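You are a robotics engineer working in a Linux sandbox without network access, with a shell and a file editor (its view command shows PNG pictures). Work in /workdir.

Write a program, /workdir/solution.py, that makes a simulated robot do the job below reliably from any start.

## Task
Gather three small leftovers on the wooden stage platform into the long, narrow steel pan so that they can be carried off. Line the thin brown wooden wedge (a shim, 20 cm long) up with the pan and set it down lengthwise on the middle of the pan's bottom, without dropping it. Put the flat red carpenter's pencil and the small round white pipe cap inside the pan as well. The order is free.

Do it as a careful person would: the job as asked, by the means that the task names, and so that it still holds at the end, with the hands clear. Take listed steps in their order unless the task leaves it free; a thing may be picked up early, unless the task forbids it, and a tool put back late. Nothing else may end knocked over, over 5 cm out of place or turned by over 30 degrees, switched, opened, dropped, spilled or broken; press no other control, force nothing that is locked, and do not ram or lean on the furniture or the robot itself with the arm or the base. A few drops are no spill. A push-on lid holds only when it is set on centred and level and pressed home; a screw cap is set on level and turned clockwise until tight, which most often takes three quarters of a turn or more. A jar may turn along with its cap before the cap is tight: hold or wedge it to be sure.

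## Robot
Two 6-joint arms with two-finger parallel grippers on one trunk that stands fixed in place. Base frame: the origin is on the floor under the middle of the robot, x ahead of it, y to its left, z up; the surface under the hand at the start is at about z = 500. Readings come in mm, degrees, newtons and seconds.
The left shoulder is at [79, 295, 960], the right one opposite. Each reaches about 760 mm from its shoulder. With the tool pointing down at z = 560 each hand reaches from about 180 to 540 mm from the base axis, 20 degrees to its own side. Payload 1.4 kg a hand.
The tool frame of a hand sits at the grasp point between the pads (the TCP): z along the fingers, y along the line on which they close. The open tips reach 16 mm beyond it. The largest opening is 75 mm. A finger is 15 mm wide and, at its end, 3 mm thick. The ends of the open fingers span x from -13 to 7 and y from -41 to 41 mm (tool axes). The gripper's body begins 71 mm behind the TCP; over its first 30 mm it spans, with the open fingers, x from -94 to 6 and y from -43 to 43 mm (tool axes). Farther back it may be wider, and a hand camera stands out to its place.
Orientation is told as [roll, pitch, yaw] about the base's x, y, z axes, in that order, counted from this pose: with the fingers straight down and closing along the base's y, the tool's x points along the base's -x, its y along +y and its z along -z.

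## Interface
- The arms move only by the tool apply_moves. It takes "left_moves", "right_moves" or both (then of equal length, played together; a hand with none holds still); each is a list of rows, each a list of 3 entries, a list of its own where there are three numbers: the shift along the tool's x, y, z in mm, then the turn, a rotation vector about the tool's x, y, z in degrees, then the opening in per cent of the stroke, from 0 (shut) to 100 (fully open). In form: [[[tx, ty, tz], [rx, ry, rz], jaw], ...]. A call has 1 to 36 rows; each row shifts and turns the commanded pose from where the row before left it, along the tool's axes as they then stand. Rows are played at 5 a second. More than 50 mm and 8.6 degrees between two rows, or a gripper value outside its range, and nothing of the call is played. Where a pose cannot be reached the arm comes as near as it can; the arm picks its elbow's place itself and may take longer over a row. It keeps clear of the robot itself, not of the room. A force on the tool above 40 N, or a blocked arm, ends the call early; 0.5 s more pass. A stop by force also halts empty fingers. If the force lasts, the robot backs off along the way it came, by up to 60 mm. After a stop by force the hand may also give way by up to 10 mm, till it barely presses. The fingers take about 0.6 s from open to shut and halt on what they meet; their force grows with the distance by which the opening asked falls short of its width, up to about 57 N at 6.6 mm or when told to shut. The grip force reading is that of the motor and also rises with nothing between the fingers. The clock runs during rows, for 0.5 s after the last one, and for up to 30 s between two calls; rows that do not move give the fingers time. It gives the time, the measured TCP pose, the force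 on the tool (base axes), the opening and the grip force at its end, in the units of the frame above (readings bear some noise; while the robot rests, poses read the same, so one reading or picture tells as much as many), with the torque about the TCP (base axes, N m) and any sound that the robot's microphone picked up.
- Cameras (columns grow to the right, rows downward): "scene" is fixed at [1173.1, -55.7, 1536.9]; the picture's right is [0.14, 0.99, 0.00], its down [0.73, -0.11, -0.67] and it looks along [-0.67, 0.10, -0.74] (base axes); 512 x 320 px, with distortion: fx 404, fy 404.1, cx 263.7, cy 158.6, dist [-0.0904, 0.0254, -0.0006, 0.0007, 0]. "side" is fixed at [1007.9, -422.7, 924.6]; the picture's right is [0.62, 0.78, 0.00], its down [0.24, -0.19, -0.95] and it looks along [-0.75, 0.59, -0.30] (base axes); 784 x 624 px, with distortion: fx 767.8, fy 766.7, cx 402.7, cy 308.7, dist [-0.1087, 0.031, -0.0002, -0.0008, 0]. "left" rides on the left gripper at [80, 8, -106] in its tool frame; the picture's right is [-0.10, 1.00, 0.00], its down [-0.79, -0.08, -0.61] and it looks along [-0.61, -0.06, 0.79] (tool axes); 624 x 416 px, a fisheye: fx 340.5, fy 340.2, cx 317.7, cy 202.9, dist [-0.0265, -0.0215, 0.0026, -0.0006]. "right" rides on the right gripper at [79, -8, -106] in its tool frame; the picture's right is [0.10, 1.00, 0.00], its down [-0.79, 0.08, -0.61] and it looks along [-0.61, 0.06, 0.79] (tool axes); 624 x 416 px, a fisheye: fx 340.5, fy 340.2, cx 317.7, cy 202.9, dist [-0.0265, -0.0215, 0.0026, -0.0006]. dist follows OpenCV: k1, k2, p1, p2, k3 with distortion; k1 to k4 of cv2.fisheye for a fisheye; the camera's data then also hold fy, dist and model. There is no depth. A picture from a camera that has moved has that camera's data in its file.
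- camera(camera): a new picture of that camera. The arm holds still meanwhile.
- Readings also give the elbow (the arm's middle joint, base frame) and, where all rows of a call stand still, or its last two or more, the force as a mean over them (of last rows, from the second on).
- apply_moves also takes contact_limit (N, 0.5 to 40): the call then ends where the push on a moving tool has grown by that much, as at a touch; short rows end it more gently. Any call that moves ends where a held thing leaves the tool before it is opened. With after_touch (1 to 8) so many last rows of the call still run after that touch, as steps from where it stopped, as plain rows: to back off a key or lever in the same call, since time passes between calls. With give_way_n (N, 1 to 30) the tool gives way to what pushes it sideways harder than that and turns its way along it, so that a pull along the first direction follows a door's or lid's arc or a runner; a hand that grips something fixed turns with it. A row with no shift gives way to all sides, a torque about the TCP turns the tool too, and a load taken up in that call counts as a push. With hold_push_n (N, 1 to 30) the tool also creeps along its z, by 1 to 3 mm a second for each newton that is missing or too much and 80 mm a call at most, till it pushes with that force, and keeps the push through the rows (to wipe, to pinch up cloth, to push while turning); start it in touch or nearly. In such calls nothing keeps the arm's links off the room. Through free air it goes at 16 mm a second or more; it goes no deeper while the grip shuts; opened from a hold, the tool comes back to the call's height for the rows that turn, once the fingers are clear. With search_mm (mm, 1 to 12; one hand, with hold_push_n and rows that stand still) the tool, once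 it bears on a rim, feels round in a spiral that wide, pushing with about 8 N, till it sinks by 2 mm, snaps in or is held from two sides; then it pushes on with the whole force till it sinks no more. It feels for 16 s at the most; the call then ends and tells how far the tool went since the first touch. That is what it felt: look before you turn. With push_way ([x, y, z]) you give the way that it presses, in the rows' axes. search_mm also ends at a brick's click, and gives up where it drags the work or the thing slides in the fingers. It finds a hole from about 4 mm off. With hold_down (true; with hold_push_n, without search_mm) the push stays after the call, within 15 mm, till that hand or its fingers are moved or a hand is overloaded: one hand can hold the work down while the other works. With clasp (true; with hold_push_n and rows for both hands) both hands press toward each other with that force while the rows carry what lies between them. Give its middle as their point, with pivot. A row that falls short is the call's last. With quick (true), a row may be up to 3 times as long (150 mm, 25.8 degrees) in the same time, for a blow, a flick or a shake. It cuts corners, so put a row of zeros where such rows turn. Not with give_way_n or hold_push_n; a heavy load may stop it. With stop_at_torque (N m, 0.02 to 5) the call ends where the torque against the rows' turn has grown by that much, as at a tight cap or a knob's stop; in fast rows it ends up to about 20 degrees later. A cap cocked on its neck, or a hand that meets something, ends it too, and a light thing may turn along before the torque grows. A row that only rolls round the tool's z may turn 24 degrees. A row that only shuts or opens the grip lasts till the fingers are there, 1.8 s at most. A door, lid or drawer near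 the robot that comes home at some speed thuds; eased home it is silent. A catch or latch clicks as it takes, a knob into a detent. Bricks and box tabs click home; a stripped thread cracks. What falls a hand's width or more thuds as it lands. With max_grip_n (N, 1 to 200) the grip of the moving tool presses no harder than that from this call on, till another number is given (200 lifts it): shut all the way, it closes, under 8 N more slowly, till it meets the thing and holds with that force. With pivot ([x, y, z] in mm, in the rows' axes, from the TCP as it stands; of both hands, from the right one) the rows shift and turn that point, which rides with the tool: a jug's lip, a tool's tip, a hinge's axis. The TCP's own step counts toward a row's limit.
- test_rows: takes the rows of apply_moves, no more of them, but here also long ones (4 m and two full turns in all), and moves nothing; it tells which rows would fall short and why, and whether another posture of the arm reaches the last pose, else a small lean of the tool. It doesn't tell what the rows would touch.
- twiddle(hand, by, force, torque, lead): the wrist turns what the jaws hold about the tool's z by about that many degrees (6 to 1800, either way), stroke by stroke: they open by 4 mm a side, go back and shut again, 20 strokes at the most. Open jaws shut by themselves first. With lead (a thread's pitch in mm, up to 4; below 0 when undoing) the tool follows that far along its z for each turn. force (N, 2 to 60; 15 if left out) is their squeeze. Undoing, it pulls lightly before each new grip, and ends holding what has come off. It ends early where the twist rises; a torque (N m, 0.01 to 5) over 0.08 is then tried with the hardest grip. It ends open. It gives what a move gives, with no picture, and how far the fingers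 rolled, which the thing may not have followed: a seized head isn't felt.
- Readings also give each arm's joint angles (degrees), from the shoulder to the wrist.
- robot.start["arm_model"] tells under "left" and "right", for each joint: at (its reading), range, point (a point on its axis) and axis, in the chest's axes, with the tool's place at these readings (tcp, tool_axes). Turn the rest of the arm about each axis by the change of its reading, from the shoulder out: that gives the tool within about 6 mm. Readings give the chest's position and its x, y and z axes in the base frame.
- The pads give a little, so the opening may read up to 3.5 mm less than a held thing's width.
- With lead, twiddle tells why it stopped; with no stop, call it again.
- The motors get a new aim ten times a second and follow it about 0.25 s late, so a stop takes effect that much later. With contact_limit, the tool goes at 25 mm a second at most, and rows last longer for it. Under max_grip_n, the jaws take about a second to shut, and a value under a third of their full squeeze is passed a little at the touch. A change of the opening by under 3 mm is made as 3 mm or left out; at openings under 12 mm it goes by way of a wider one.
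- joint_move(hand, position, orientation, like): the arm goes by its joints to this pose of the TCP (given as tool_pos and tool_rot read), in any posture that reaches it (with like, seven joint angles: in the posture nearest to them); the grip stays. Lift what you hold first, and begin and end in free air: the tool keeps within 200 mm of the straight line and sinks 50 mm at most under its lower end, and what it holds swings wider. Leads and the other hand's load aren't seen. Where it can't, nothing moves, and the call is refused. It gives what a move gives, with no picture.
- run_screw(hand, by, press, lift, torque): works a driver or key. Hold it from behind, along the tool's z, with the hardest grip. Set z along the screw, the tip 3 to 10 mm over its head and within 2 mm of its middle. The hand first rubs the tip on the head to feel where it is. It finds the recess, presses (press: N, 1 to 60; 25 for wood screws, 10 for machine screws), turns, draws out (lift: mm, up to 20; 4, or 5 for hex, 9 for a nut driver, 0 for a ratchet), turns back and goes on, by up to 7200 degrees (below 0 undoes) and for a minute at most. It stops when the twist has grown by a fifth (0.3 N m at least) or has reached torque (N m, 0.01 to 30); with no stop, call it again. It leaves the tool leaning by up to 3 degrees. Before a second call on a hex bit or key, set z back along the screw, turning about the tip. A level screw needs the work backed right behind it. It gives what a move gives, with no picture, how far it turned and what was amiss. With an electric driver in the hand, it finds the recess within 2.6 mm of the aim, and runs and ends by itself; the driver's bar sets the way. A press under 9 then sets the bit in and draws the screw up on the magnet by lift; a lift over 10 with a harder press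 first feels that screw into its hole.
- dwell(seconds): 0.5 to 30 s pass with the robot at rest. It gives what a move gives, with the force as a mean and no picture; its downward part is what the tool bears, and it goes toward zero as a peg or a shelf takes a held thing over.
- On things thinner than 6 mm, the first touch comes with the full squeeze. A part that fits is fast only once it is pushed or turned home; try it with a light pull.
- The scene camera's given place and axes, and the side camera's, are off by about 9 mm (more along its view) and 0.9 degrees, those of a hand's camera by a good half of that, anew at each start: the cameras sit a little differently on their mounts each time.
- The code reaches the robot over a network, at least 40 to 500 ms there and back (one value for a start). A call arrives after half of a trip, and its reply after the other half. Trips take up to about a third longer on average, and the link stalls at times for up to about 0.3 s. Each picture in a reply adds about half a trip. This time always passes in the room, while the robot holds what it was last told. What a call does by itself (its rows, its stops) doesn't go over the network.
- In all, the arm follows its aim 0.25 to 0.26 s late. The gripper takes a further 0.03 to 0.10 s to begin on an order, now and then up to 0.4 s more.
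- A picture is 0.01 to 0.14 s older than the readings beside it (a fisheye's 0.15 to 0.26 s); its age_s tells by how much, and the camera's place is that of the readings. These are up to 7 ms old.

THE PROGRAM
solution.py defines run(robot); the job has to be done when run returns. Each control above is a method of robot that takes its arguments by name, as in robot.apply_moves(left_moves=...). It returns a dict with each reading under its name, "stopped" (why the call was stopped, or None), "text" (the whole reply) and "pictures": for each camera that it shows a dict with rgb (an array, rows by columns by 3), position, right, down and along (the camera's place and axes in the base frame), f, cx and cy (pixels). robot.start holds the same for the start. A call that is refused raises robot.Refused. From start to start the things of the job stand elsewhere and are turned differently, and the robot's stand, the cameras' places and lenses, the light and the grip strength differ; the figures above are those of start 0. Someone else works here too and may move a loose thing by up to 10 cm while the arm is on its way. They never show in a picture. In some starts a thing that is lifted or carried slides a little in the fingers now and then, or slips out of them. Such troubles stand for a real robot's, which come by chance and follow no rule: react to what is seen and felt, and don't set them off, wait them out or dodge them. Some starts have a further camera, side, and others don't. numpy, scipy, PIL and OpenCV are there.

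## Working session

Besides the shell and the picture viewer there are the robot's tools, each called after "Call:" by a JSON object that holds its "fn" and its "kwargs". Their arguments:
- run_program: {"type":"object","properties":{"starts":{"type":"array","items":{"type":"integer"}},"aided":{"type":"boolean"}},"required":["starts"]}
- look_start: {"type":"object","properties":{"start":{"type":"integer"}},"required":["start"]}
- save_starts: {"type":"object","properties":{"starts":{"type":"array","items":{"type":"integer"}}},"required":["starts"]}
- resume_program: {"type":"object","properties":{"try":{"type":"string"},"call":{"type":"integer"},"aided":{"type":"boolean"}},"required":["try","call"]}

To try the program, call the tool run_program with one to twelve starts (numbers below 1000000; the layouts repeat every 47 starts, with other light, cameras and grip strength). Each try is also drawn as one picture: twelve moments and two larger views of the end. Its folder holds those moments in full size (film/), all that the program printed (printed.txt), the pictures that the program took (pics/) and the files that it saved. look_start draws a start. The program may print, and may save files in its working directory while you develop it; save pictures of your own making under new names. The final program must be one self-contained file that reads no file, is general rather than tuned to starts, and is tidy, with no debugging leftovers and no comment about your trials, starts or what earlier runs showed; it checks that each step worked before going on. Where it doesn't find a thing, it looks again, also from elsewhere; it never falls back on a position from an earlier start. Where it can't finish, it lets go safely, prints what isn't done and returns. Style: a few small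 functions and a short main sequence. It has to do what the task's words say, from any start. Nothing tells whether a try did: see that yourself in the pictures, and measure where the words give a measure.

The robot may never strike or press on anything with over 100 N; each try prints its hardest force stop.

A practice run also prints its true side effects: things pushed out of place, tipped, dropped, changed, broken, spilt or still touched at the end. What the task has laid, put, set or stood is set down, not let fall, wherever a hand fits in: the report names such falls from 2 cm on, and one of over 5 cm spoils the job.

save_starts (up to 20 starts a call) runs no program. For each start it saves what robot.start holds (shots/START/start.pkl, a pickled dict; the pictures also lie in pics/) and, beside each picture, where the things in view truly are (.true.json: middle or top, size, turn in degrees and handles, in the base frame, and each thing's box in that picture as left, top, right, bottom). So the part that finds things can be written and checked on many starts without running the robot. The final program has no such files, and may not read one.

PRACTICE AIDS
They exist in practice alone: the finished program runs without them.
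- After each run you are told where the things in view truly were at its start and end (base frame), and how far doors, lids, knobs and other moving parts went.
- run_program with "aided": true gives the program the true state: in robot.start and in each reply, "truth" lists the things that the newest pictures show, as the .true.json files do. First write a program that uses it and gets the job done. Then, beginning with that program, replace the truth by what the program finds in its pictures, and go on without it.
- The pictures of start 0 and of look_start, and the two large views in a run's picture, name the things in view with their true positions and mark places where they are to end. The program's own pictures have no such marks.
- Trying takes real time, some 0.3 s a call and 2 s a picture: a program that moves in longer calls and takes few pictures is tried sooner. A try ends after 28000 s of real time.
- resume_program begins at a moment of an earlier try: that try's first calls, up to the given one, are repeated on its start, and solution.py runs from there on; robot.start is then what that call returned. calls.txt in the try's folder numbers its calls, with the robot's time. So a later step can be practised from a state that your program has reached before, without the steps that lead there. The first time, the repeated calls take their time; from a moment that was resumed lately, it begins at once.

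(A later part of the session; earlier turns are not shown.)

```bash
cd /workdir; sed -n 1,390p dev/main.py
```

```text
"""Gathers the shim, the pipe cap and the pencil into the steel pan.

Places are given in the platform's frame: the origin is the top of its near right corner, the axes are the base's.
The plank seams in each picture tell where the hand truly is, and things are found by their outlines. What no hand
can take into the pan directly is first brought nearer, or laid on a free spot for the other hand.
"""
from collections import Counter
from itertools import pairwise, product

import cv2
import numpy as np
from numpy.linalg import inv, norm
from scipy import ndimage
from scipy.optimize import least_squares
from scipy.spatial.transform import Rotation

PLATFORM_Z, SEAMS, SEAM_WIDTH = 500.0, 140.5 + 143.75 * np.arange(4), 3.0
PAN_FLOOR, PAN_RIM = 4.0, 78.0
STROKE, GRIP_N, TRAVEL_Z, SWEEP_GAP, COST_LIMIT = 75.0, 25, 110.0, 10, 100
X, Y, Z = np.eye(3)
DOWN = np.diag([-1., 1, -1, 1])
BRIGHT, WARM, RED, BLUE = np.array([[.33, .33, .33], [1, 0, -1], [1, -1, 0], [0, 0, 1]])
FINGER_BACK = np.array([[5, .3, 15.7], [7, 2.1, 11.5], [7, 3.7, 0], [7, 6.5, -13], [7, 16, -34], [6.5, 22, -52]])
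FINGER_FRONT = np.array([[5, .3, 15.7], [-8, 0, 15], [-14, 0, 5], [-26, .7, -8], [-40, 1.5, -24]])
HAND_CORNERS = np.array([[80, 0, -106], [-90, 40, -90], [-90, -40, -90], [-44, 0, -240]])
CAMERA_UNDERSIDE = np.array([[x, y, z] for x, z in ((50, -104), (90, -103), (103, -121)) for y in (-20, 20)])
SIGHT_LINE = np.linspace([25, 0, -25], [80, 0, -106], 10)
LOOKOUTS = {"right": [(45, 130, 340, 0, 8, 0)], "left": [(120, 390, 340, 0, 12, -90), (50, 400, 340, 0, 9, 0)]}


class Trouble(Exception):
    """A step didn't work; the job looks again and goes on from what it sees."""


# Geometry

def frame(place=(0, 0, 0), turn=(0, 0, 0)):
    """A pose from a place and a rotation vector in degrees."""
    pose = np.eye(4)
    pose[:3, :3] = Rotation.from_rotvec(turn, degrees=True).as_matrix()
    pose[:3, 3] = place
    return pose


def lying(x, y, z, yaw):
    return frame((x, y, z), yaw * Z)


def tool_at(numbers):
    """A tool pose from x, y, z, roll, pitch and yaw."""
    return frame(numbers[:3], Rotation.from_euler("xyz", numbers[3:], degrees=True).as_rotvec(degrees=True)) @ DOWN


def numbers_of(tool):
    return np.r_[tool[:3, 3], Rotation.from_matrix((tool @ DOWN)[:3, :3]).as_euler("xyz", degrees=True)]


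def path(poses, pace):
    """The tool poses with others between them, so that no step is longer than pace mm or 8 degrees."""
    out = poses[:1]
    for a, b in pairwise(map(numbers_of, poses)):
        count = int(max(norm(b[:3] - a[:3]) / pace, np.sum(abs(b[3:] - a[3:])) / 8)) + 1
        out += map(tool_at, np.linspace(a, b, count + 1)[1:])
    return out


def turn_of(pose):
    return Rotation.from_matrix(pose[:3, :3]).as_rotvec(degrees=True)


def raised(pose, height):
    return frame(height * Z) @ pose


def carry(pose, points):
    """The points as moved by a pose, or by each of an array of poses."""
    return np.asarray(points, float) @ np.swapaxes(pose[..., :3, :3], -1, -2) + pose[..., None, :3, 3]


def unit(v):
    return v / (norm(v, axis=-1, keepdims=True) + 1e-12)


def oblong(length, width, z):
    return np.array([[-1, -1, 1], [1, -1, 1], [1, 1, 1], [-1, 1, 1]]) * [length / 2, width / 2, z]


def circle(radius, z):
    angle = np.radians(np.arange(0, 360, 30))
    return np.c_[radius * np.cos(angle), radius * np.sin(angle), np.full(len(angle), z)]


def sides(ring):
    return list(zip(ring, np.roll(ring, -1, 0)))


def silhouette(corners, eye):
    shadow = (corners[:, :2] - eye[:2]) / np.maximum(eye[2] - corners[:, 2:], 1)
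    return corners[cv2.convexHull(np.float32(shadow), returnPoints=False)[:, 0]]


def dotted(lines, step):
    return np.concatenate([np.linspace(a, b, int(norm(b - a) / step) + 2)[1:] for a, b in lines])


# Outlines: each sample is a point, the step along the edge, a point on its inner side, and the tint that is
# stronger there (weights of log red, green and blue).

def stroke(a, b, inside, tint, step):
    a, b = np.asarray(a, float), np.asarray(b, float)
    n = max(1, round(norm(b - a) / step))
    points = a + np.outer((np.arange(n) + .5) / n, b - a)
    return np.stack(np.broadcast_arrays(points, (b - a) / n, np.asarray(inside, float), tint), 1)


def moved(pose, outline):
    out = outline.copy()
    out[:, [0, 2]] = carry(pose, outline[:, [0, 2]])
    out[:, 1] = outline[:, 1] @ pose[:3, :3].T
    return out


def platform_outline():
    parts = [stroke((0, 0, 0), 900 * Y, X, BRIGHT, 12), stroke((0, 0, 0), 700 * X, Y, BRIGHT, 12)]
    for seam, wood in product(SEAMS, (-1, 1)):
        x = seam + wood * SEAM_WIDTH / 2
        parts.append(stroke((x, 0, 0), (x, 900, 0), (x + wood, 0, 0), BRIGHT, 12))
    return np.concatenate(parts)


def finger_outline(opening):
    one = np.concatenate([stroke(a, b, (3, 2, -12), -BRIGHT, 3)
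                          for line in (FINGER_BACK, FINGER_FRONT) for a, b in pairwise(line)])
    one = moved(frame(Y * opening / 2), one)
    return np.r_[one, moved(np.diag([1., -1, 1, 1]), one)]


class Thing:
    """A convex thing, as level rings of corners. It is known by the outline of its top, in which a tint is stronger."""

    def __init__(self, name, rings, tint, noise, yaws):
        self.name, self.rings, self.tint, self.noise, self.yaws = name, rings, tint, noise, yaws
        self.corners = np.concatenate(rings)
        self.length, self.width, self.height = np.ptp(self.corners, axis=0)

    def outline(self, eye):
        ring = silhouette(np.concatenate(self.rings[1:]), eye)
        return np.concatenate([stroke(a, b, ring.mean(0), self.tint, 6) for a, b in sides(ring)])


PAN = Thing("pan", [oblong(274, 69, 0), oblong(308, 103, PAN_RIM)], -WARM - BRIGHT / 2, .12, range(-45, 46, 2))
SHIM = Thing("shim", [oblong(200, 34, 0), oblong(200, 34, 5)], WARM, .05, range(0, 180, 2))
PENCIL = Thing("pencil", [oblong(148, 14, 0), oblong(148, 14, 7.5)], RED / 2, .1, range(0, 180, 3))
CAP = Thing("cap", [circle(26, 0), circle(26, 29), circle(17, 36)], -WARM, .05, [0])
THINGS = [SHIM, CAP, PENCIL]
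PLATFORM = platform_outline()


# Pictures

class View:
    """A picture with its lens and its camera's pose."""

    def __init__(self, picture):
        axes = Rotation.from_matrix(np.array([picture[k] for k in ("right", "down", "along")]).T)
        self.pose = frame(picture["position"], axes.as_rotvec(degrees=True))
        self.focal = np.array([picture["f"], picture.get("fy", picture["f"])])
        self.centre = np.array([picture["cx"], picture["cy"]])
        self.dist = np.r_[picture.get("dist", []), np.zeros(5)]
        self.fisheye = picture.get("model") == "fisheye"
        self.log = np.log(picture["rgb"].astype(np.float32) + 12)

    def pixels(self, local, field=1.0):
        x, y, z = np.moveaxis(local, -1, 0)
        k, angle = self.dist, np.arctan2(np.hypot(x, y), z)
        if self.fisheye:
            gain = angle * np.polyval([k[3], k[2], k[1], k[0], 1], angle ** 2) / (np.hypot(x, y) + 1e-9)
        else:
            gain = np.polyval([k[4], k[1], k[0], 1], np.tan(angle) ** 2) / np.maximum(z, 1)
        return np.where(angle[..., None] < field, np.stack([x * gain, y * gain], -1) * self.focal + self.centre, -99)

    def colours(self, local):
        """Log colours at points of the camera's frame; NaN where the picture doesn't show them."""
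        uv = np.float32(self.pixels(local)).reshape(len(local), -1, 2)
        return cv2.remap(self.log, uv, None, cv2.INTER_LINEAR, borderValue=[np.nan] * 3).reshape(local.shape)

    def hide(self, ring):
        points = dotted(sides(ring), 8)
        border = np.int32(self.pixels(points[points[:, 2] > 0], np.pi))
        if len(border):
            mask = cv2.fillPoly(np.zeros(self.log.shape[:2], np.uint8), [border], 1)
            self.log[cv2.dilate(mask, np.ones((5, 5))) > 0] = np.nan

    def hide_walls(self, pan):
        for low, high in zip(*map(sides, PAN.rings)):
            self.hide(carry(inv(self.pose) @ pan, [*low, *high[::-1]]))

    def hide_hand(self, mount, opening):
        root = [[7, 25, -60], [7, 25, -85], [-70, 0, -85], [-70, 1.5, -60]]
        finger = np.r_[FINGER_BACK, root, FINGER_FRONT[::-1]] + Y * opening / 2
        body = np.array([[7, -50, -60], [7, 50, -60], [7, 62, -110], [7, -62, -110]])
        for part in (finger, finger * [1, -1, 1], body):
            self.hide(carry(inv(mount), part))


def edge_profiles(view, outline, reach):
    """How much like an edge (0 to 1) the picture is at each pixel offset across each sample."""
    point, along, inside, tint = np.moveaxis(outline, 1, 0)
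    normal = unit(np.cross(point, along))
    normal *= -np.sign(np.sum(normal * inside, 1, keepdims=True))
    pixel = normal * norm(point, axis=1, keepdims=True) / view.focal[0]
    offsets = np.arange(-reach, reach + .1, .5)
    grid = (point[:, None, None] + pixel[:, None, None] * offsets[:, None, None]
            + along[:, None, None] * np.array([[-.33], [0], [.33]]))
    value = np.einsum("nsac,nc->ns", view.colours(grid), tint) / 3
    fall = np.nan_to_num(-8 * ndimage.gaussian_filter1d(value, 1.6, axis=1, order=1, truncate=2.5)).clip(0)
    return normal, offsets, fall / (fall + .15), np.isfinite(value[:, len(offsets) // 2])


def fit(view, model, prior, cov, reaches, state):
    """Lays model(state), an outline in the camera's frame, on the picture's edges, searching each reach in turn.

    Returns the state, its covariance, and for each sample that the picture shows how strong an edge it lies on.
    """
    stiffness = inv(cov)
    for reach in reaches:
        normal, offsets, strength, shown = edge_profiles(view, model(state), reach + 2)
        jac = np.stack([np.sum(normal * unit(model(state + nudge)[:, 0]), 1) * view.focal[0] * 100
                        for nudge in np.eye(len(state)) / 100], 1)
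        step, rows = np.zeros(len(state)), np.arange(len(jac))
        for window in np.geomspace(reach, reach / 5, 7):
            near = np.exp(-.5 * ((offsets - (jac @ step)[:, None]) / (window + 1.5)) ** 2)
            best = np.argmax(strength * near, 1).clip(1, len(offsets) - 2)
            before, peak, after = (strength[rows, best + k] for k in (-1, 0, 1))
            target = offsets[best] + np.clip((before - after) / np.minimum(before - 2 * peak + after, -1e-6), -1, 1) / 4
            for _ in range(2):
                weight = (peak / (1 + ((target - jac @ step) / window) ** 2)) ** 2 / (2 * window)
                hessian = stiffness + jac.T @ (jac * weight[:, None])
                step = np.linalg.solve(hessian, jac.T @ (weight * target) + stiffness @ (prior - state))
        state = state + step
    return state, inv(hessian), (peak * (abs(target - jac @ step) < 2 * window))[shown]


def best_fit(view, model, prior, cov, reaches, caution):
    """The best of several fits that begin near the prior; caution is the price of straying from it."""
    starts = [prior, *np.random.default_rng(0).multivariate_normal(prior, cov, 7)]
    return max((fit(view, model, prior, cov, reaches, start) for start in starts),
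               key=lambda found: found[2].sum() - caution * (found[0] - prior) @ inv(cov) @ (found[0] - prior))


def overhead(view, low, high, z, tint, noise, cell):
    """On a level grid: the direction in which the tint falls (x, y), and 1 where the picture doesn't show the place."""
    axes = [np.arange(a, b, cell / 2) for a, b in zip(low, high)]
    grid = np.stack(np.meshgrid(*axes, [z], indexing="ij"), -1)[:, :, 0]
    value = cv2.GaussianBlur(np.float32(view.colours(carry(inv(view.pose), grid)) @ tint), (5, 5), 1.2)
    fall = -2 * np.stack(np.gradient(value[::2, ::2]), -1)
    direction = fall / (norm(fall, axis=-1, keepdims=True) + noise)
    return np.float32(np.dstack([np.nan_to_num(direction), np.isnan(fall.sum(-1))]))


def match(field, lines, cell):
    """For each grid place, how well every one of the lines (anticlockwise round the inside) lies on an edge, up to 1."""
    logs = []
    for a, b in lines:
        cells = np.round(dotted([(a, b)], cell)[:, :2] / cell).astype(int)
        first, last = np.minimum(cells.min(0), 0), np.maximum(cells.max(0), 0)
        kernel = np.zeros(last - first + 1, np.float32)
        np.add.at(kernel, tuple((cells - first).T), 1 / len(cells))
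        outward = cv2.transform(field, (unit(np.cross(b - a, Z)) + .2 * Z)[None])
        logs.append(np.log(cv2.filter2D(outward, -1, kernel, anchor=(-first[::-1]).tolist()).clip(.05)))
    return np.exp(np.average(logs, 0, [norm(b - a) ** .5 for a, b in lines]))


def find_corner(views):
    """The platform's near right corner in the base frame, to within a few centimetres."""
    low, cell = np.array([100, -500]), 6
    field = sum(overhead(view, low, (900, 500), PLATFORM_Z, WARM, .1, cell) for view in views)
    field = cv2.GaussianBlur(field * np.float32([1, 1, 0]), (0, 0), 2)
    score = match(field, [(400 * Y, 0 * Y), (0 * X, 350 * X)], cell)[:380 // cell, :480 // cell]
    return np.r_[low + cell * np.array(np.unravel_index(score.argmax(), score.shape)), PLATFORM_Z]


def refine(thing, view, pose):
    """The pose fitted to the thing's outline in the picture, and how well that outline lies on edges, up to 1."""
    seen = inv(view.pose) @ pose
    outline = thing.outline(inv(seen)[:3, 3])
    (x, y, yaw), _, edges = best_fit(view, lambda s: moved(seen @ lying(s[0], s[1], 0, s[2]), outline),
                                     np.zeros(3), np.diag([8, 8, 2]) ** 2, (24, 12, 8), .3)
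    return pose @ lying(x, y, 0, yaw), edges.sum() / max(len(edges), len(outline) / 3)


def find(thing, views):
    """The pose on the platform in which the views together show the thing best, and a score up to 1."""
    cell = 4 if thing is PAN else 2.5
    margin = int(thing.length / 2 / cell + 8)
    low, high = np.full(2, -margin * cell), np.array([450 - thing.length / 2, 460]) + margin * cell
    fields = np.array([overhead(view, low, high, thing.rings[1][0, 2], thing.tint, thing.noise, cell) for view in views])
    if thing is not PAN:
        fields[:, :margin + 1] = fields[:, :, :margin + 1] = Z
    hidden = fields[..., 2:]
    field = np.dstack([fields[..., :2].sum(0) / (1 - hidden).sum(0).clip(1), hidden.min(0)])
    scores = np.array([match(field, sides(carry(frame(turn=yaw * Z), thing.rings[1])), cell)
                       for yaw in thing.yaws])[:, margin:-margin, margin:-margin]
    k, i, j = np.unravel_index(scores.argmax(), scores.shape)
    return lying(i * cell, j * cell, 0, thing.yaws[k]), scores.max()


def follow(thing, arm, scene, least):
    """Corrects the thing's pose by a picture from close by, in which a long thing's ends may be out of sight."""
    view = arm.look()
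    if thing is not PAN:
        view.hide_walls(scene[PAN])
    pose, score = refine(thing, view, scene[thing])
    if score < least:
        raise Trouble(f"the {thing.name} is not where it was")
    scene[thing] = pose
    return view


def confirm(thing, arm, scene, least):
    """The last look before a grip. It sees a long thing's end too flatly to measure it, but tells if it has gone."""
    before = scene[thing]
    view = follow(thing, arm, scene, least)
    if thing is not CAP:
        step, shift = ((inv(before) @ pose)[:2, 3] for pose in (scene[thing], find(thing, [view])[0]))
        if abs(step[1]) > 10 or abs(shift[0]) > 30 and abs(shift[1]) < 15:
            raise Trouble(f"the {thing.name} has been moved")
        scene[thing] = scene[thing] @ frame(-step[0] * X)


# Arms

class Arm:
    """An arm with an estimate of its six joint offsets and of the platform's corner, which each picture improves."""

    def __init__(self, robot, side, corner):
        self.robot, self.side, self.reading = robot, side, robot.start
        self.outward = 1 if side == "left" else -1
        self.model = robot.start["arm_model"][side]
        self.mount = inv(self.pose(np.zeros(9))) @ View(robot.start["pictures"][side]).pose
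        self.mount_cov = np.eye(3) * 16
        self.state, self.cov = np.r_[np.zeros(6), corner], np.diag([2.] * 6 + [20, 20, 3]) ** 2
        self.jaw, self.load, self.shunned = STROKE, None, []

    def pose(self, state=None):
        state = self.state if state is None else state
        turns = np.subtract(self.reading[f"{self.side}_joint angles"], self.model["at"]) + np.insert(state[:6], 2, 0)
        pose = frame(self.reading["chest position"] - state[6:])
        for turn, axis, point in zip(turns, np.array(self.model["axis"]), np.array(self.model["point"])):
            pose = pose @ frame(point, turn * axis) @ frame(-point)
        tool = Rotation.from_matrix(np.transpose(self.model["tool_axes"]))
        return pose @ frame(self.model["tcp"], tool.as_rotvec(degrees=True))

    def as_read(self, target):
        """The pose that the arm reads when its tool is truly at the target."""
        def lack(turns):
            return inv(self.pose(self.state + np.r_[turns, 0, 0, 0])) @ target

        turns = least_squares(lambda t: np.r_[lack(t)[:3, 3], 4 * turn_of(lack(t)), t / 100], np.zeros(6), ftol=1e-3).x
        return self.pose(np.r_[turns, self.state[6:]]) @ lack(turns)

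    def opening(self):
        return self.reading[f"{self.side}_opening"]

    def room(self, tools):
        """How far each of these tool poses keeps the hand ahead of the bar across the robot's chest."""
        x, _, z = np.moveaxis(carry(tools, HAND_CORNERS) + self.state[6:], -1, 0)
        return np.min(x - 215 + np.clip(abs(z - 810) - 45, 0, None), -1)

    def wrist(self, tools):
        return carry(tools, [[-44, 0, -166.7]])[..., 0, :] + self.state[6:] - [60, 300 * self.outward, 960]

    def strain(self, tools):
        """A cost for each of these tool poses that grows near the arm's limits and where it has had trouble."""
        wrist = self.wrist(tools)
        out, along = unit(wrist * [1, 1, 0]), tools[..., :3, 2]
        pitch = np.arctan2(np.sum(along * out, -1), along[..., 2]) % (2 * np.pi)
        far, high = np.sum(wrist * out, -1) - 20 - 74 * np.sin(pitch), wrist[..., 2] - 74 * np.cos(pitch)
        span, bearing = np.hypot(far, high), np.arctan2(far, high)
        upper_arm = bearing - np.arccos(np.clip((264 ** 2 + span ** 2 - 252 ** 2) / (2 * 264 * span), -1, 1))
        forearm = np.arctan2(far - 264 * np.sin(upper_arm), high - 264 * np.cos(upper_arm)) % (2 * np.pi)
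        hinge = unit(np.cross(along, np.cross(Z, out)))
        roll = np.degrees(np.arccos(np.clip(-np.sum(hinge * tools[..., :3, 0], -1), -1, 1)))
        slack = [(507 - span) / 1.2, 88 - abs(np.degrees(pitch - forearm) - 13.8), 118 - roll,
                 self.room(tools) + 5, out[..., 0] * (far + 20) - 145]
        return (sum((np.clip(15 - s, 0, None) / 4) ** 2 + (3 * s.clip(None, 0)) ** 2 for s in slack)
                + sum(20 * np.exp(-(norm(wrist - place, axis=-1) / 50) ** 2) for place in self.shunned))

    def give_up(self, reason):
        self.shunned.append(self.wrist(self.pose()))
```

```bash
cd /workdir; sed -n 391,800p dev/main.py
```

```text
        raise Trouble(reason)

    def play(self, poses, **options):
        """Plays the steps from each of the tool poses to the next."""
        steps = [inv(a) @ b for a, b in pairwise(poses)]
        rows = [[step[:3, 3].tolist(), turn_of(step).tolist(), 100 * self.jaw / STROKE] for step in steps]
        for first in range(0, len(rows), 36):
            try:
                self.reading = self.robot.apply_moves(**{f"{self.side}_moves": rows[first:first + 36]},
                                                      max_grip_n=GRIP_N, **options)
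            except self.robot.Refused as refusal:
                self.give_up(refusal)
            if self.load and self.opening() < 3:
                self.load = None
                raise Trouble("the load has slipped out")
            if self.reading["stopped"] or "out of reach" in self.reading["text"] and not options:
                self.give_up(self.reading["stopped"] or "the arm fell short")

    def travel(self, *targets, pace=35):
        """Leads the tool through the targets, round the robot's chest, by about pace mm a row."""
        start = self.as_read(self.pose())
        way = path([start, *map(self.as_read, targets)], pace)
        way = [frame(max(-self.room(pose), 0) * X) @ pose for pose in way[1:]]
        self.play(path([start, *way, way[-1]], 49))

    def nudge(self, target, pace=8):
        self.play(path([self.pose(), target, target], pace))

    def touch_down(self, rows=10):
        self.play([DOWN] * (rows + 1), hold_push_n=2, push_way=(-self.pose()[2, :3]).tolist())

    def lower(self, target, feel):
        """Lowers the tool in steps that make up for its trailing; with feel, till it bears lightly on what is there."""
        for height in (66, 48, 32, 18, 9 if feel else 0):
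            if self.pose()[2, 3] > target[2, 3] + height + 4:
                self.nudge(raised(target, height))
                if norm(self.pose()[:3, 3] - raised(target, height)[:3, 3]) > 15 + height / 5:
                    self.give_up("the hand is held up")
        if feel and (not self.load or self.pose()[2, 3] > target[2, 3] + 2):
            self.touch_down()
        if abs(self.pose()[2, 3] - target[2, 3]) > 13:
            self.give_up("the hand has not come down as it should")

    def set_jaw(self, opening):
        self.jaw = min(opening, STROKE)
        self.play([DOWN] * 5)

    def let_go(self):
        self.load = None
        self.set_jaw(self.opening() + 9)

    def rise(self):
        if self.pose()[2, 3] < TRAVEL_Z:
            self.travel(raised(self.pose(), TRAVEL_Z + 45 - self.pose()[2, 3]), pace=20)

    def park(self):
        if self.jaw == 0 and not self.load:
            self.let_go()
        self.rise()
        target = tool_at(np.r_[[280, 340 * self.outward, 850] - self.state[6:], 0, 0, 0])
        if norm(target[:3, 3] - self.pose()[:3, 3]) > 40:
            self.travel(target, pace=45)

    def look(self):
        """A picture of the hand's camera without the hand and its load, placed by the platform's edges and seams."""
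        view = View(self.robot.camera(camera=self.side)["pictures"][self.side])
        if self.load:
            thing, grip = self.load
            seen = inv(grip @ self.mount)
            view.hide(carry(seen, silhouette(thing.corners, inv(seen)[:3, 3])))
        else:
            fingers = finger_outline(self.opening())
            shift, self.mount_cov, _ = fit(view, lambda s: moved(inv(frame(s) @ self.mount), fingers),
                                           np.zeros(3), self.mount_cov + np.eye(3) / 10, (24, 10, 4), np.zeros(3))
            self.mount = frame(shift) @ self.mount
        view.hide_hand(self.mount, self.opening())
        self.state, self.cov, _ = best_fit(view, lambda s: moved(inv(self.pose(s) @ self.mount), PLATFORM),
                                           self.state, self.cov + np.diag([.5] * 6 + [0] * 3) ** 2, (24, 10, 4), 1.2)
        view.pose = self.pose() @ self.mount
        return view


# Planning

def in_pan(thing, scene):
    return thing in scene and all(abs((inv(scene[PAN]) @ scene[thing])[:2, 3]) < [PAN.length / 2 - 15, PAN.width / 2 - 10])


def grips(thing, skews=(0,)):
    """Tool poses in the thing's frame that pinch it across its width, and a cost for each."""
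    shifts, cheap = (range(-15, 1, 5), 5) if thing is CAP else (range(-60, 61, 20), 20)
    poses, costs = [], []
    for tilt, shift, lean, skew in product(range(-10, 60, 5), shifts, (0, -10, 10) if thing is PENCIL else [0], skews):
        pose = lying(shift, 0, 0, skew) @ frame(turn=lean * X) @ frame(turn=-tilt * Y) @ DOWN @ frame(-8 * Z)
        poses.append(raised(pose, (13 if thing is CAP else 0) - carry(pose, FINGER_FRONT)[:, 2].min()))
        costs.append((tilt / 25) ** 2 + (shift / cheap) ** 2 + (lean / 4) ** 2 + (skew / 10) ** 2)
    return np.array(poses), np.array(costs)


def hand_points(opening):
    finger = dotted(sides(np.r_[FINGER_BACK, [[-94, 22, -49], [-58, 10, -40]], FINGER_FRONT[::-1]]), 9) + Y * opening / 2
    body = dotted(sides(oblong(100, 86, -71) - 44 * X), 20)
    return np.r_[finger, finger * [1, -1, 1], body, CAMERA_UNDERSIDE]


def clearance(points, scene, spared):
    """About how far each point is from the things; the pan's left side counts as a wall, for the cup stands there."""
    gaps = []
    for thing, pose in scene.items():
        if thing is not spared and not (thing is SHIM and in_pan(SHIM, scene)):
            x, y, z = np.moveaxis(carry(inv(pose), points), -1, 0)
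            gap = np.hypot(x, y) - CAP.width / 2 if thing is CAP else np.maximum(abs(x) - thing.length / 2, abs(y) - thing.width / 2)
            if thing is PAN:
                gap = np.maximum(gap, -gap - 17 * (1 - z / PAN_RIM))
                gaps.append(np.maximum(85 - y, z - 170))
            gaps.append(np.maximum(gap, z - thing.height))
    return np.min(gaps, 0)


def view_pose(tool):
    """From where the hand's camera sees what lies at this tool pose; also for an array of poses."""
    pose = tool.copy()
    pose[..., :3, 3] += 45 * unit(tool[..., :3, 0] * [1, 1, 0]) + TRAVEL_Z * (Z - tool[..., :3, 2] * [1, 1, 0])
    return pose


def holds(arms, thing, spots, grip_poses, scene):
    """Costs by arm, spot and grip for holding the thing there, and its best pose for each (it may be turned round)."""
    turns = np.array([frame(turn=yaw * Z) for yaw in range(0, 360, 10 if thing is CAP else 180)])
    poses = np.array(spots)[:, None] @ turns
    tools = poses[:, :, None] @ grip_poses
    costs = np.array([arm.strain(tools) + arm.strain(view_pose(tools)) / 2 for arm in arms])
    near = costs.min(0) < COST_LIMIT
    hand = hand_points(thing.width + 8)
    if not in_pan(thing, {**scene, thing: spots[0]}):
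        hand = np.r_[hand, SIGHT_LINE]
    points = np.hstack([carry(tools[near], hand), carry(view_pose(tools[near]), CAMERA_UNDERSIDE)])
    gap = np.minimum(clearance(points, scene, thing).min(-1), carry(tools[near], CAMERA_UNDERSIDE)[..., 2].min(-1) - 4)
    costs[:, near] += (np.clip(10 - gap, 0, None) / 2) ** 2 + (3 * gap.clip(None, 0)) ** 2
    return costs.min(2), poses[np.arange(len(spots))[:, None], costs.argmin(2)]


def goals(thing, scene):
    """The thing's places in the pan: the shim in the middle, the cap and the pencil on it, toward opposite ends."""
    if thing is SHIM:
        return [raised(scene[PAN], PAN_FLOOR)]
    spots = [scene[PAN] @ frame((end * (84 if thing is CAP else 40), 0, PAN_FLOOR + 5)) for end in (-1, 1)]
    other = PENCIL if thing is CAP else CAP
    if in_pan(other, scene):
        return [max(spots, key=lambda spot: norm(spot[:2, 3] - scene[other][:2, 3]))]
    return [spot for spot in spots if spot[0, 3] > 15] or spots


def free_spots(thing, scene):
    """Poses on the platform in which the thing lies well clear of the others and of the edges."""
    spots = np.array([lying(x, y, 0, yaw) for x in range(60, 230, 40) for y in range(80, 330, 40)
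                      for yaw in ([0] if thing is CAP else range(0, 180, 30))])
    points = carry(spots, dotted(sides(thing.rings[0]), 15))
    return list(spots[np.minimum(clearance(points, scene, thing), points[..., :2].min(-1) + 10).min(-1) > 25])


def stowings(arms, thing, grip_poses, scene):
    return holds(arms, thing, goals(thing, scene), grip_poses, scene)


def sweeps(arms, thing, grip_poses, scene):
    """As holds, for the strokes by which the thing's side can push the cap within reach, and the shift of each."""
    ways = [(lying(*scene[CAP][:3, 3], yaw), end, length)
            for yaw, end, length in product(range(0, 360, 10), (-50, 50), (45, 70, 95))]
    starts = np.array([way @ frame((end, -CAP.width / 2 - thing.width / 2 - SWEEP_GAP, 15)) for way, end, _ in ways])
    shifts = np.array([frame(length * way[:3, 1]) for way, _, length in ways])
    cap_grips, cap_costs = grips(CAP)
    landing = (holds(arms, CAP, shifts @ scene[CAP], cap_grips, scene)[0] + cap_costs).min((0, 2))
    landing += (norm(shifts[:, :3, 3], axis=1) + shifts[:, 0, 3]) / 3
    landing[clearance(carry(shifts @ scene[CAP], CAP.rings[0]), scene, CAP).min(-1) < 15] = np.inf
    costs, poses = holds(arms, thing, starts, grip_poses, scene)
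    return costs + holds(arms, thing, shifts @ starts, grip_poses, scene)[0] + landing[:, None], poses, shifts


def plan(arms, thing, scene, errand):
    """How to take the thing for the errand: the arm, the thing's pose as it is taken, the grip, and a list with the
    free spot where it has to be laid first, if any. None if there is no way."""
    spots = [scene[thing], *free_spots(thing, scene)]
    grip_poses, grip_costs = grips(thing)
    costs, poses = holds(arms, thing, spots, grip_poses, scene)
    final = errand(arms, thing, grip_poses, scene)[0].min(1, keepdims=True)
    onward = (costs + final + grip_costs).min((0, 2), keepdims=True) + 8
    total = costs[:, :1] + grip_costs + np.concatenate([final, (costs + onward)[:, 1:]], 1)
    arm, spot, grip = np.unravel_index(total.argmin(), total.shape)
    if total.min() < COST_LIMIT:
        return arms[arm], poses[arm, 0, grip], grip_poses[grip], [spots[spot]] if spot else []


def best_spot(arm, spots, scene):
    """Of the spots, the pose in which the arm can best set its load down."""
    thing, grip = arm.load
    costs, poses = holds([arm], thing, spots, grip[None], scene)
    if costs.min() > COST_LIMIT:
        raise Trouble(f"the place for the {thing.name} is out of reach")
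    return poses[0, costs.argmin(), 0]


# The job

def overview(arms, attempt):
    """Pictures from above the platform, from other places at each attempt; the hands end clear of it."""
    views, shift = [], frame([(0, 0, 0), (10, -40, 0), (0, 40, -20)][attempt % 3])
    for arm in arms:
        arm.park()
    for arm in arms:
        arm.jaw = 0 if arm.load else STROKE
        for lookout in LOOKOUTS[arm.side]:
            arm.travel(shift @ tool_at(lookout), pace=45)
            views.append(arm.look())
        arm.park()
    return views


def locate(thing, views, least):
    pose, score = find(thing, views)
    return max((refine(thing, view, pose) for view in views), key=lambda seen: seen[1])[0] if score > least else None


def survey(arms, scene, things, attempt):
    """Notes where the pan and the things are. What was put in the pan may be hard to see there."""
    views = overview(arms, attempt)
    pan = locate(PAN, views[1:], .3)
    if pan is None:
        raise Trouble("the pan is not seen")
    stowed = {thing: pan @ inv(scene[PAN]) @ scene[thing] for thing in things if in_pan(thing, scene)}
    scene[PAN] = pan
    for view in views:
        view.hide_walls(pan)
    for thing in things:
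        pose = locate(thing, views, .52 if thing in stowed else .33)
        scene[thing] = stowed.get(thing) if pose is None else pose
        if scene[thing] is None:
            del scene[thing]
        elif pose is not None and in_pan(thing, scene):
            scene[thing] = raised(pose, PAN_FLOOR)


def pick(arm, thing, grip, scene, least):
    wider = grip[1, 1] ** -2
    arm.jaw = min((thing.width + (14 if thing is SHIM else 20)) * wider, STROKE)
    arm.travel(view_pose(scene[thing] @ grip))
    follow(thing, arm, scene, least)
    arm.travel(raised(scene[thing] @ grip, TRAVEL_Z), raised(scene[thing] @ grip, 80), pace=25)
    arm.lower(raised(scene[thing] @ grip, 40), feel=False)
    confirm(thing, arm, scene, least)
    arm.lower(scene[thing] @ grip, feel=thing is not CAP)
    arm.set_jaw(0)
    if not 3 < arm.opening() < (thing.width + 6) * wider:
        raise Trouble(f"the fingers missed the {thing.name}")
    arm.load = thing, frame((inv(scene[thing]) @ arm.pose() - grip)[0, 3] * X) @ grip


def set_down(arm, spots, scene, least):
    """Sets the load down on one of the spots or, without any, in the pan."""
    thing, grip = arm.load
    pan, target = scene[PAN], best_spot(arm, spots or goals(thing, scene), scene)
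    arm.rise()
    arm.travel(raised(target @ grip, TRAVEL_Z + 10), pace=30)
    if spots:
        arm.look()
    else:
        follow(PAN, arm, scene, least)
        target = scene[PAN] @ inv(pan) @ target
    arm.travel(raised(target @ grip, 85), pace=15)
    arm.lower(target @ grip, feel=True)
    arm.let_go()
    scene[thing] = target


def put_back(arm, scene):
    thing, grip = arm.load
    arm.rise()
    arm.travel(raised(scene[thing] @ grip, TRAVEL_Z + 10), raised(scene[thing] @ grip, 45), pace=20)
    arm.touch_down(25)
    arm.let_go()


def draw_nearer(arms, thing, scene, least):
    """Pinches a long thing askew, where no hand reaches it squarely, and draws it toward the robot."""
    grip_poses, grip_costs = grips(thing, (-40, -25, 25, 40))
    costs, poses = holds(arms, thing, [scene[thing]], grip_poses, scene)
    if thing is CAP or costs.min() > COST_LIMIT:
        raise Trouble(f"the {thing.name} is out of reach")
    side, _, grip = np.unravel_index((costs + grip_costs).argmin(), costs.shape)
    arm, scene[thing] = arms[side], poses[side, 0, grip]
    pick(arm, thing, grip_poses[grip], scene, least)
    worked(arm.nudge, frame((-70, 0, 10)) @ arm.pose())
    arm.let_go()


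def sweep(arms, arm, scene):
    """Pushes the cap nearer with the side of the load."""
    thing, grip = arm.load
    costs, poses, shifts = sweeps(arms, thing, grip[None], scene)
    way = costs[arms.index(arm)].argmin()
    start, cap = poses[arms.index(arm), way, 0] @ grip, scene[CAP]
    arm.rise()
    arm.travel(raised(start, TRAVEL_Z), raised(start, 80), pace=25)
    follow(CAP, arm, scene, .3)
    start = frame(scene[CAP][:3, 3] - cap[:3, 3]) @ start
    arm.lower(start, feel=False)
    scene[CAP] = shifts[way] @ scene[CAP]
    arm.nudge(frame(SWEEP_GAP * unit(shifts[way, :3, 3])) @ shifts[way] @ start, pace=6)


def worked(step, *arguments):
    try:
        step(*arguments)
    except Trouble as trouble:
        print(f"{step.__name__}: {trouble}")
        return False
    return True


def deliver(arms, arm, spots, scene):
    """Sets the load down as planned. If that fails it looks again, and in the end it puts the load back."""
    for attempt in range(3):
        if arm.load and worked(set_down, arm, spots, scene, .35 * .8 ** attempt):
            return
        if arm.load:
            worked(survey, arms, scene, [], attempt)
    if arm.load:
        put_back(arm, scene)
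    raise Trouble("the load has not got to its place")


def bring(arms, thing, scene, least):
    """Takes the thing into the pan or one stage nearer to it; a cap out of reach is pushed nearer with the pencil."""
    if thing not in scene:
        raise Trouble(f"the {thing.name} is not seen")
    load, way = thing, plan(arms, thing, scene, stowings)
    if not way and thing is CAP and PENCIL in scene:
        load, way = PENCIL, plan(arms, PENCIL, scene, sweeps)
    if not way:
        return draw_nearer(arms, thing, scene, least)
    arm, scene[load], grip, spots = way
    pick(arm, load, grip, scene, least)
    if load is not thing and not spots:
        worked(sweep, arms, arm, scene)
        spots = free_spots(load, scene)
    deliver(arms, arm, spots, scene)


def is_done(thing, scene):
    stowed = [other for other in THINGS if in_pan(other, scene)]
    if thing is not SHIM or stowed != [SHIM]:
        return thing in stowed
    miss = inv(scene[PAN]) @ scene[SHIM]
    return abs(miss[0, 3]) < 12 and abs(miss[1, 3]) < 8 and abs(miss[1, 0]) < np.sin(np.radians(4))


def run(robot):
    corner = find_corner([View(robot.start["pictures"][name]) for name in ("scene", "left", "right")])
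    arms = [Arm(robot, side, corner) for side in ("right", "left")]
    scene, misses = {}, Counter()
    for rounds_left in range(20, -1, -1):
        if not worked(survey, arms, scene, THINGS, misses.total()):
            misses[PAN] += 1
            continue
        thing = next((thing for thing in THINGS if not is_done(thing, scene) and misses[thing] < 5), None)
        if thing is None or not rounds_left or any(arm.load for arm in arms):
            break
        misses[thing] += not worked(bring, arms, thing, scene, .35 * .85 ** misses[thing])
    for thing in THINGS:
        if not is_done(thing, scene):
            print(f"Not done: the {thing.name} is not at its place in the pan.")
```

```bash
cd /workdir; cat dev/footer.py; cat build.sh; cat dev/l.sh; cat dev/ed.py; cat dev/v.py; ls runs | tail -30
```

```text
# ---- dev footer
import pickle as _pk, time as _tm, sys as _sys
np.set_printoptions(precision=1, suppress=True, linewidth=200)
_LOG = []; _S = {'truth': {}, 'n': 0, 'c': None}
_NAMES = {'pan': 'mud pan', 'shim': 'cedar shim', 'pencil': 'carpenter pencil', 'cap': 'pipe cap'}
def _note(r):
    tr = r.get('truth') or []
    for t in (tr.get('things', []) if isinstance(tr, dict) else tr):
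        if 'centre' in t:
            _S['truth'][t['name']] = t
            if t['name'] == 'iced drink cup' and _S['c'] is None: _S['c'] = np.array([t['centre'][0] - 96.75, t['centre'][1] - 570, 500])
def _true(name):
    t = _S['truth'].get(_NAMES[name])
    return None if t is None or _S['c'] is None else lying(*(np.array(t['centre']) - _S['c']), t.get('yaw', 0))
class _Proxy:
    def __init__(s, r): s.r = r; s.start = r.start; s.Refused = r.Refused; _note(r.start)
    def __getattr__(s, name):
        def call(**k):
            r = getattr(s.r, name)(**k); _S['n'] += 1; _note(r)
            if name == 'camera': _S['pic'] = r['pictures'][k['camera']]
            else: _LOG.append(('move', _S['n'], k, {a: b for a, b in r.items() if a not in ('pictures', 'truth')}))
            if r.get('stopped'): print('  STOP', _S['n'], r['stopped'])
            return r
        return call
def _wrap(owner, name, after):
    f = owner[name] if isinstance(owner, dict) else getattr(owner, name)
    def g(*a, **k):
        n = _S['n']; out = f(*a, **k); after(out, n, *a, **k); return out
    owner.__setitem__(name, g) if isinstance(owner, dict) else setattr(owner, name, g)
def _err(thing, P):
    T = _true(thing.name)
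    if T is None: return ''
    if thing is PENCIL: T = T @ frame(-10 * X)
    e = inv(T) @ P
    return f'err {e[:2,3]} {(turn_of(e)[2]+90)%180-90 if thing is not CAP else 0:.1f} tz {T[2,3]:.0f}'
def _a_find(out, n, thing, views):
    P, sc = out; print(f'  [{views[-1].n}] find {thing.name} {P[:2,3]} y{turn_of(P)[2]:.0f} sc {sc:.2f} {_err(thing, P)}')
    _LOG.append(('found', views[-1].n, thing.name, P, sc, _true(thing.name)))
def _a_refine(out, n, thing, view, E):
    P, sc = out; e = inv(E) @ P
    if _sys._getframe(2).f_code.co_name == 'follow': print(f'  [{view.n}] follow {thing.name} d {e[:2,3]} {turn_of(e)[2]:.1f} sc {sc:.2f} {_err(thing, P)}')
    _LOG.append(('find', view.n, thing.name, (E,), P, sc, _true(thing.name)))
_wrap(globals(), 'refine', _a_refine)
def _a_lower(out, n, arm, target, feel):
    e = inv(target @ inv(frame(turn=turn_of(inv(frame(turn=numbers_of(target)[5] * Z)) @ target)))) @ arm.pose()
    print(f'  [{_S["n"]}] low {"feel" if feel else ""} miss {e[:3,3]} {turn_of(inv(target) @ arm.pose())} F {arm.reading[arm.side+"_force"]}')
_wrap(Arm, 'lower', _a_lower)
def _a_done(out, n, thing, scene):
    if thing is SHIM and in_pan(SHIM, scene) and _true('shim') is not None:
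        e, t = inv(scene[PAN]) @ scene[SHIM], inv(_true('pan')) @ _true('shim')
        _S['end'] = f'shim seen {e[:2,3]} {(turn_of(e)[2]+90)%180-90:.1f} true {t[:3,3]+[0,0,39]} {(turn_of(t)[2]+90)%180-90:.1f}'; print('  ' + _S['end'])
_wrap(globals(), 'is_done', _a_done)
def _a_look(view, n, arm):
    view.n = _S['n']; print(f'[{view.n}] look {arm.side} at {numbers_of(arm.pose())} st {arm.state} t {arm.reading["time_s"]}')
    if arm.load and _true(arm.load[0].name) is not None:
        th, g = arm.load; P = arm.pose() @ inv(g); T = _true(th.name); e = inv(P) @ T
        print(f'  [{view.n}] held {th.name} true-est {e[:3,3] - [0, 0, th.height / 2]} {(turn_of(e)[2]+90)%180-90 if th is not CAP else 0:.1f} {({k: v for k, v in _S["truth"][_NAMES[th.name]].items() if k not in ("name", "centre", "yaw", "box", "size")})}')
    _LOG.append(('look', view.n, arm.side, dict(pic={**_S['pic'], 'rgb': cv2.imencode('.png', _S['pic']['rgb'])[1]}, pose=view.pose, mount=arm.mount, state=arm.state, cov=arm.cov, reading={a: b for a, b in arm.reading.items() if a not in ('pictures', 'truth')}, load=arm.load and (arm.load[0].name, arm.load[1]), truth={k: _true(k) for k in _NAMES})))
def _a_plan(out, n, arms, thing, scene, errand):
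    if not out: return print('PLAN none', thing.name, errand.__name__)
    arm, pose, grip, spot = out; print(f'PLAN {thing.name} {errand.__name__[:3]} {arm.side} tool {numbers_of(pose@grip)} grip {grip[:3,3]} via {[np.r_[p[:2,3],turn_of(p)[2]] for p in spot]}')
def _a_travel(out, n, arm, *t, **k):
    if VERBOSE: print(f'    [{_S["n"]}] to {numbers_of(t[-1])} miss {numbers_of(arm.pose())-numbers_of(t[-1])} F {arm.reading[arm.side+"_force"]}')
def _a_jaw(out, n, arm, o):
    print(f'  [{_S["n"]}] jaw {o} -> {arm.opening()} {arm.reading[arm.side+"_gripper_force"]}N at {numbers_of(arm.pose())} F {arm.reading[arm.side+"_force"]}')
_wrap(globals(), 'find', _a_find); _wrap(globals(), 'plan', _a_plan); _wrap(Arm, 'look', _a_look); _wrap(Arm, 'travel', _a_travel); _wrap(Arm, 'nudge', _a_travel); _wrap(Arm, 'set_jaw', _a_jaw)
VERBOSE = True
if 1:
    _p = print
    def print(*a): _OUT.append(' '.join(map(str, a)))
    _OUT = []
def _a_draw(out, n, *a): print('drawn', a[1].name)
_wrap(globals(), 'draw_nearer', _a_draw)
_run = run
def run(robot):
    t = _tm.time()
    try: _run(_Proxy(robot))
    finally:
        print('END calls', _S['n'], 'real', round(_tm.time() - t), 'cpu', round(_tm.process_time()), _S.get('end'))
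        open('out.txt', 'w').write('\n'.join(_OUT) + '\n'); _p('\n'.join(l[:110] for l in _OUT if not l.startswith((' ', '[', 'PLAN'))))
        _pk.dump((dict(robot.start, pictures=None), _S['c'], _LOG), open('log.pkl', 'wb'))
cat dev/main.py dev/footer.py > solution.py
#!/bin/sh
# l.sh start from to [v] : compact log
d=$(ls -d /workdir/runs/*_start$1 | tail -1); [ -d "$1" ] && d=$1
awk -v a=$2 -v b=$3 -v v="$4" '{ if (match($0,/\[[0-9]+\]/)) n=substr($0,RSTART+1,RLENGTH-2)+0; if (n>=a && n<=b && (v!="" || $2!="to")) print }' $d/out.txt | sed -E 's/ st \[.*//; s/ +/ /g; s/\[ /[/g; s/\. / /g; s/ lag \[[^]]*\]//' | cut -c1-130
"""helpers to edit dev/main.py by top-level/method name"""
import re
P='/workdir/dev/main.py'
def sub(a,b,n=1):
    s=open(P).read(); assert s.count(a)>=1 and (n==0 or s.count(a)==n),(s.count(a),a); open(P,'w').write(s.replace(a,b))
def put(name,text,ind=''):
    s=open(P).read(); m=re.search(rf'^{ind}(def|class) {name}\b.*?(?=\n+^{ind and " {0,4}"}[^\s)]|\n*\Z)',s,re.S|re.M); assert m,name
    open(P,'w').write(s[:m.start()]+text.strip('\n')+s[m.end():] if text.strip() else s[:m.start()].rstrip('\n')+s[m.end():])
def meth(name,text): put(name,text,'    ')
"""v.py run ncols scale [call numbers...] : logged looks with overlays -> /tmp/m.png"""
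import sys,pickle,glob,os; sys.path[:0]=['dev','.']
from main import *; import main
TH={t.name:t for t in(PAN,SHIM,PENCIL,CAP)}
def rundir(a): return a if os.path.isdir(a) else sorted(glob.glob(f'runs/*_start{a}'))[-1]
def load(run): return pickle.load(open(rundir(run)+'/log.pkl','rb'))
def view_of(L,hide=True):
    pic=dict(L['pic']); pic['rgb']=cv2.imdecode(pic['rgb'],1); v=View(pic); v.rgb=pic['rgb']; v.pose=L['pose']
    if hide:
        side='left' if 'side' not in L else L['side']
        if L['load']:
            seen=inv(L['load'][1]@L['mount']); v.hide(carry(seen,TH[L['load'][0]].silhouette(inv(seen)[:3,3])))
        v.hide_hand(L['mount'],L['reading'][side+'_opening'])
    return v
def looks(run):
    st,c,LOG=load(run); out={}
    for e in LOG:
        if e[0]=='look': out[e[1]]=dict(e[3],side=e[2],finds=[])
        if e[0]=='find' and e[1] in out: out[e[1]]['finds'].append(e[2:])
    return out
def dots(o,v,P,col):
    for u in v.pixels(carry(inv(v.pose),P)):
        if u[0]>0: cv2.circle(o,tuple(np.int32(u*8)),7,col,-1,cv2.LINE_AA,3)
def draw(L,n):
    v=view_of(L); o=v.rgb.copy(); m=np.uint8(np.isnan(v.log[...,0])); cv2.drawContours(o,cv2.findContours(m,0,1)[0],-1,(255,0,255),1)
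    dots(o,v,PLATFORM[::2,0],(0,0,255))
    for name,a,P,sc,T in L['finds']: dots(o,v,carry(P,TH[name].outline(carry(inv(P),v.pose[None,:3,3])[0])[:,0]),(0,255,0))
    cv2.putText(o,str(n)+' '+' '.join(f'{f[0]} {f[3]:.2f}' for f in L['finds']),(4,408),0,.55,(255,255,0),1,cv2.LINE_AA); return o
def sheet(ims,nc,sc):
    ims=[cv2.resize(i,None,fx=sc,fy=sc,interpolation=cv2.INTER_AREA) for i in ims]; ims+=[0*ims[0]]*(-len(ims)%nc)
    cv2.imwrite('/tmp/m.png',np.vstack([np.hstack(ims[i:i+nc]) for i in range(0,len(ims),nc)])[...,::-1])
if __name__=='__main__':
    os.system('rm -f /tmp/m.png'); a=sys.argv[1:]; ims=[]
    if ':' in a[2]:
        for x in a[2:]:
            r,ns=x.split(':'); K=looks(r); ims+=[draw(K[n],f'{r[-6:]}/{n}') for n in (map(int,ns.split(',')) if ns else K)]
        sheet(ims,int(a[0]),float(a[1]))
015_start21
015_start22
015_start25
015_start33
015_start4
016_start16
016_start25
016_start26
016_start27
016_start28
016_start29
016_start30
016_start31
016_start32
016_start33
016_start34
016_start35
017_start0
018_start33
018_start34
018_start36
018_start37
018_start38
018_start39
018_start40
018_start41
018_start42
018_start43
018_start44
018_start45
```

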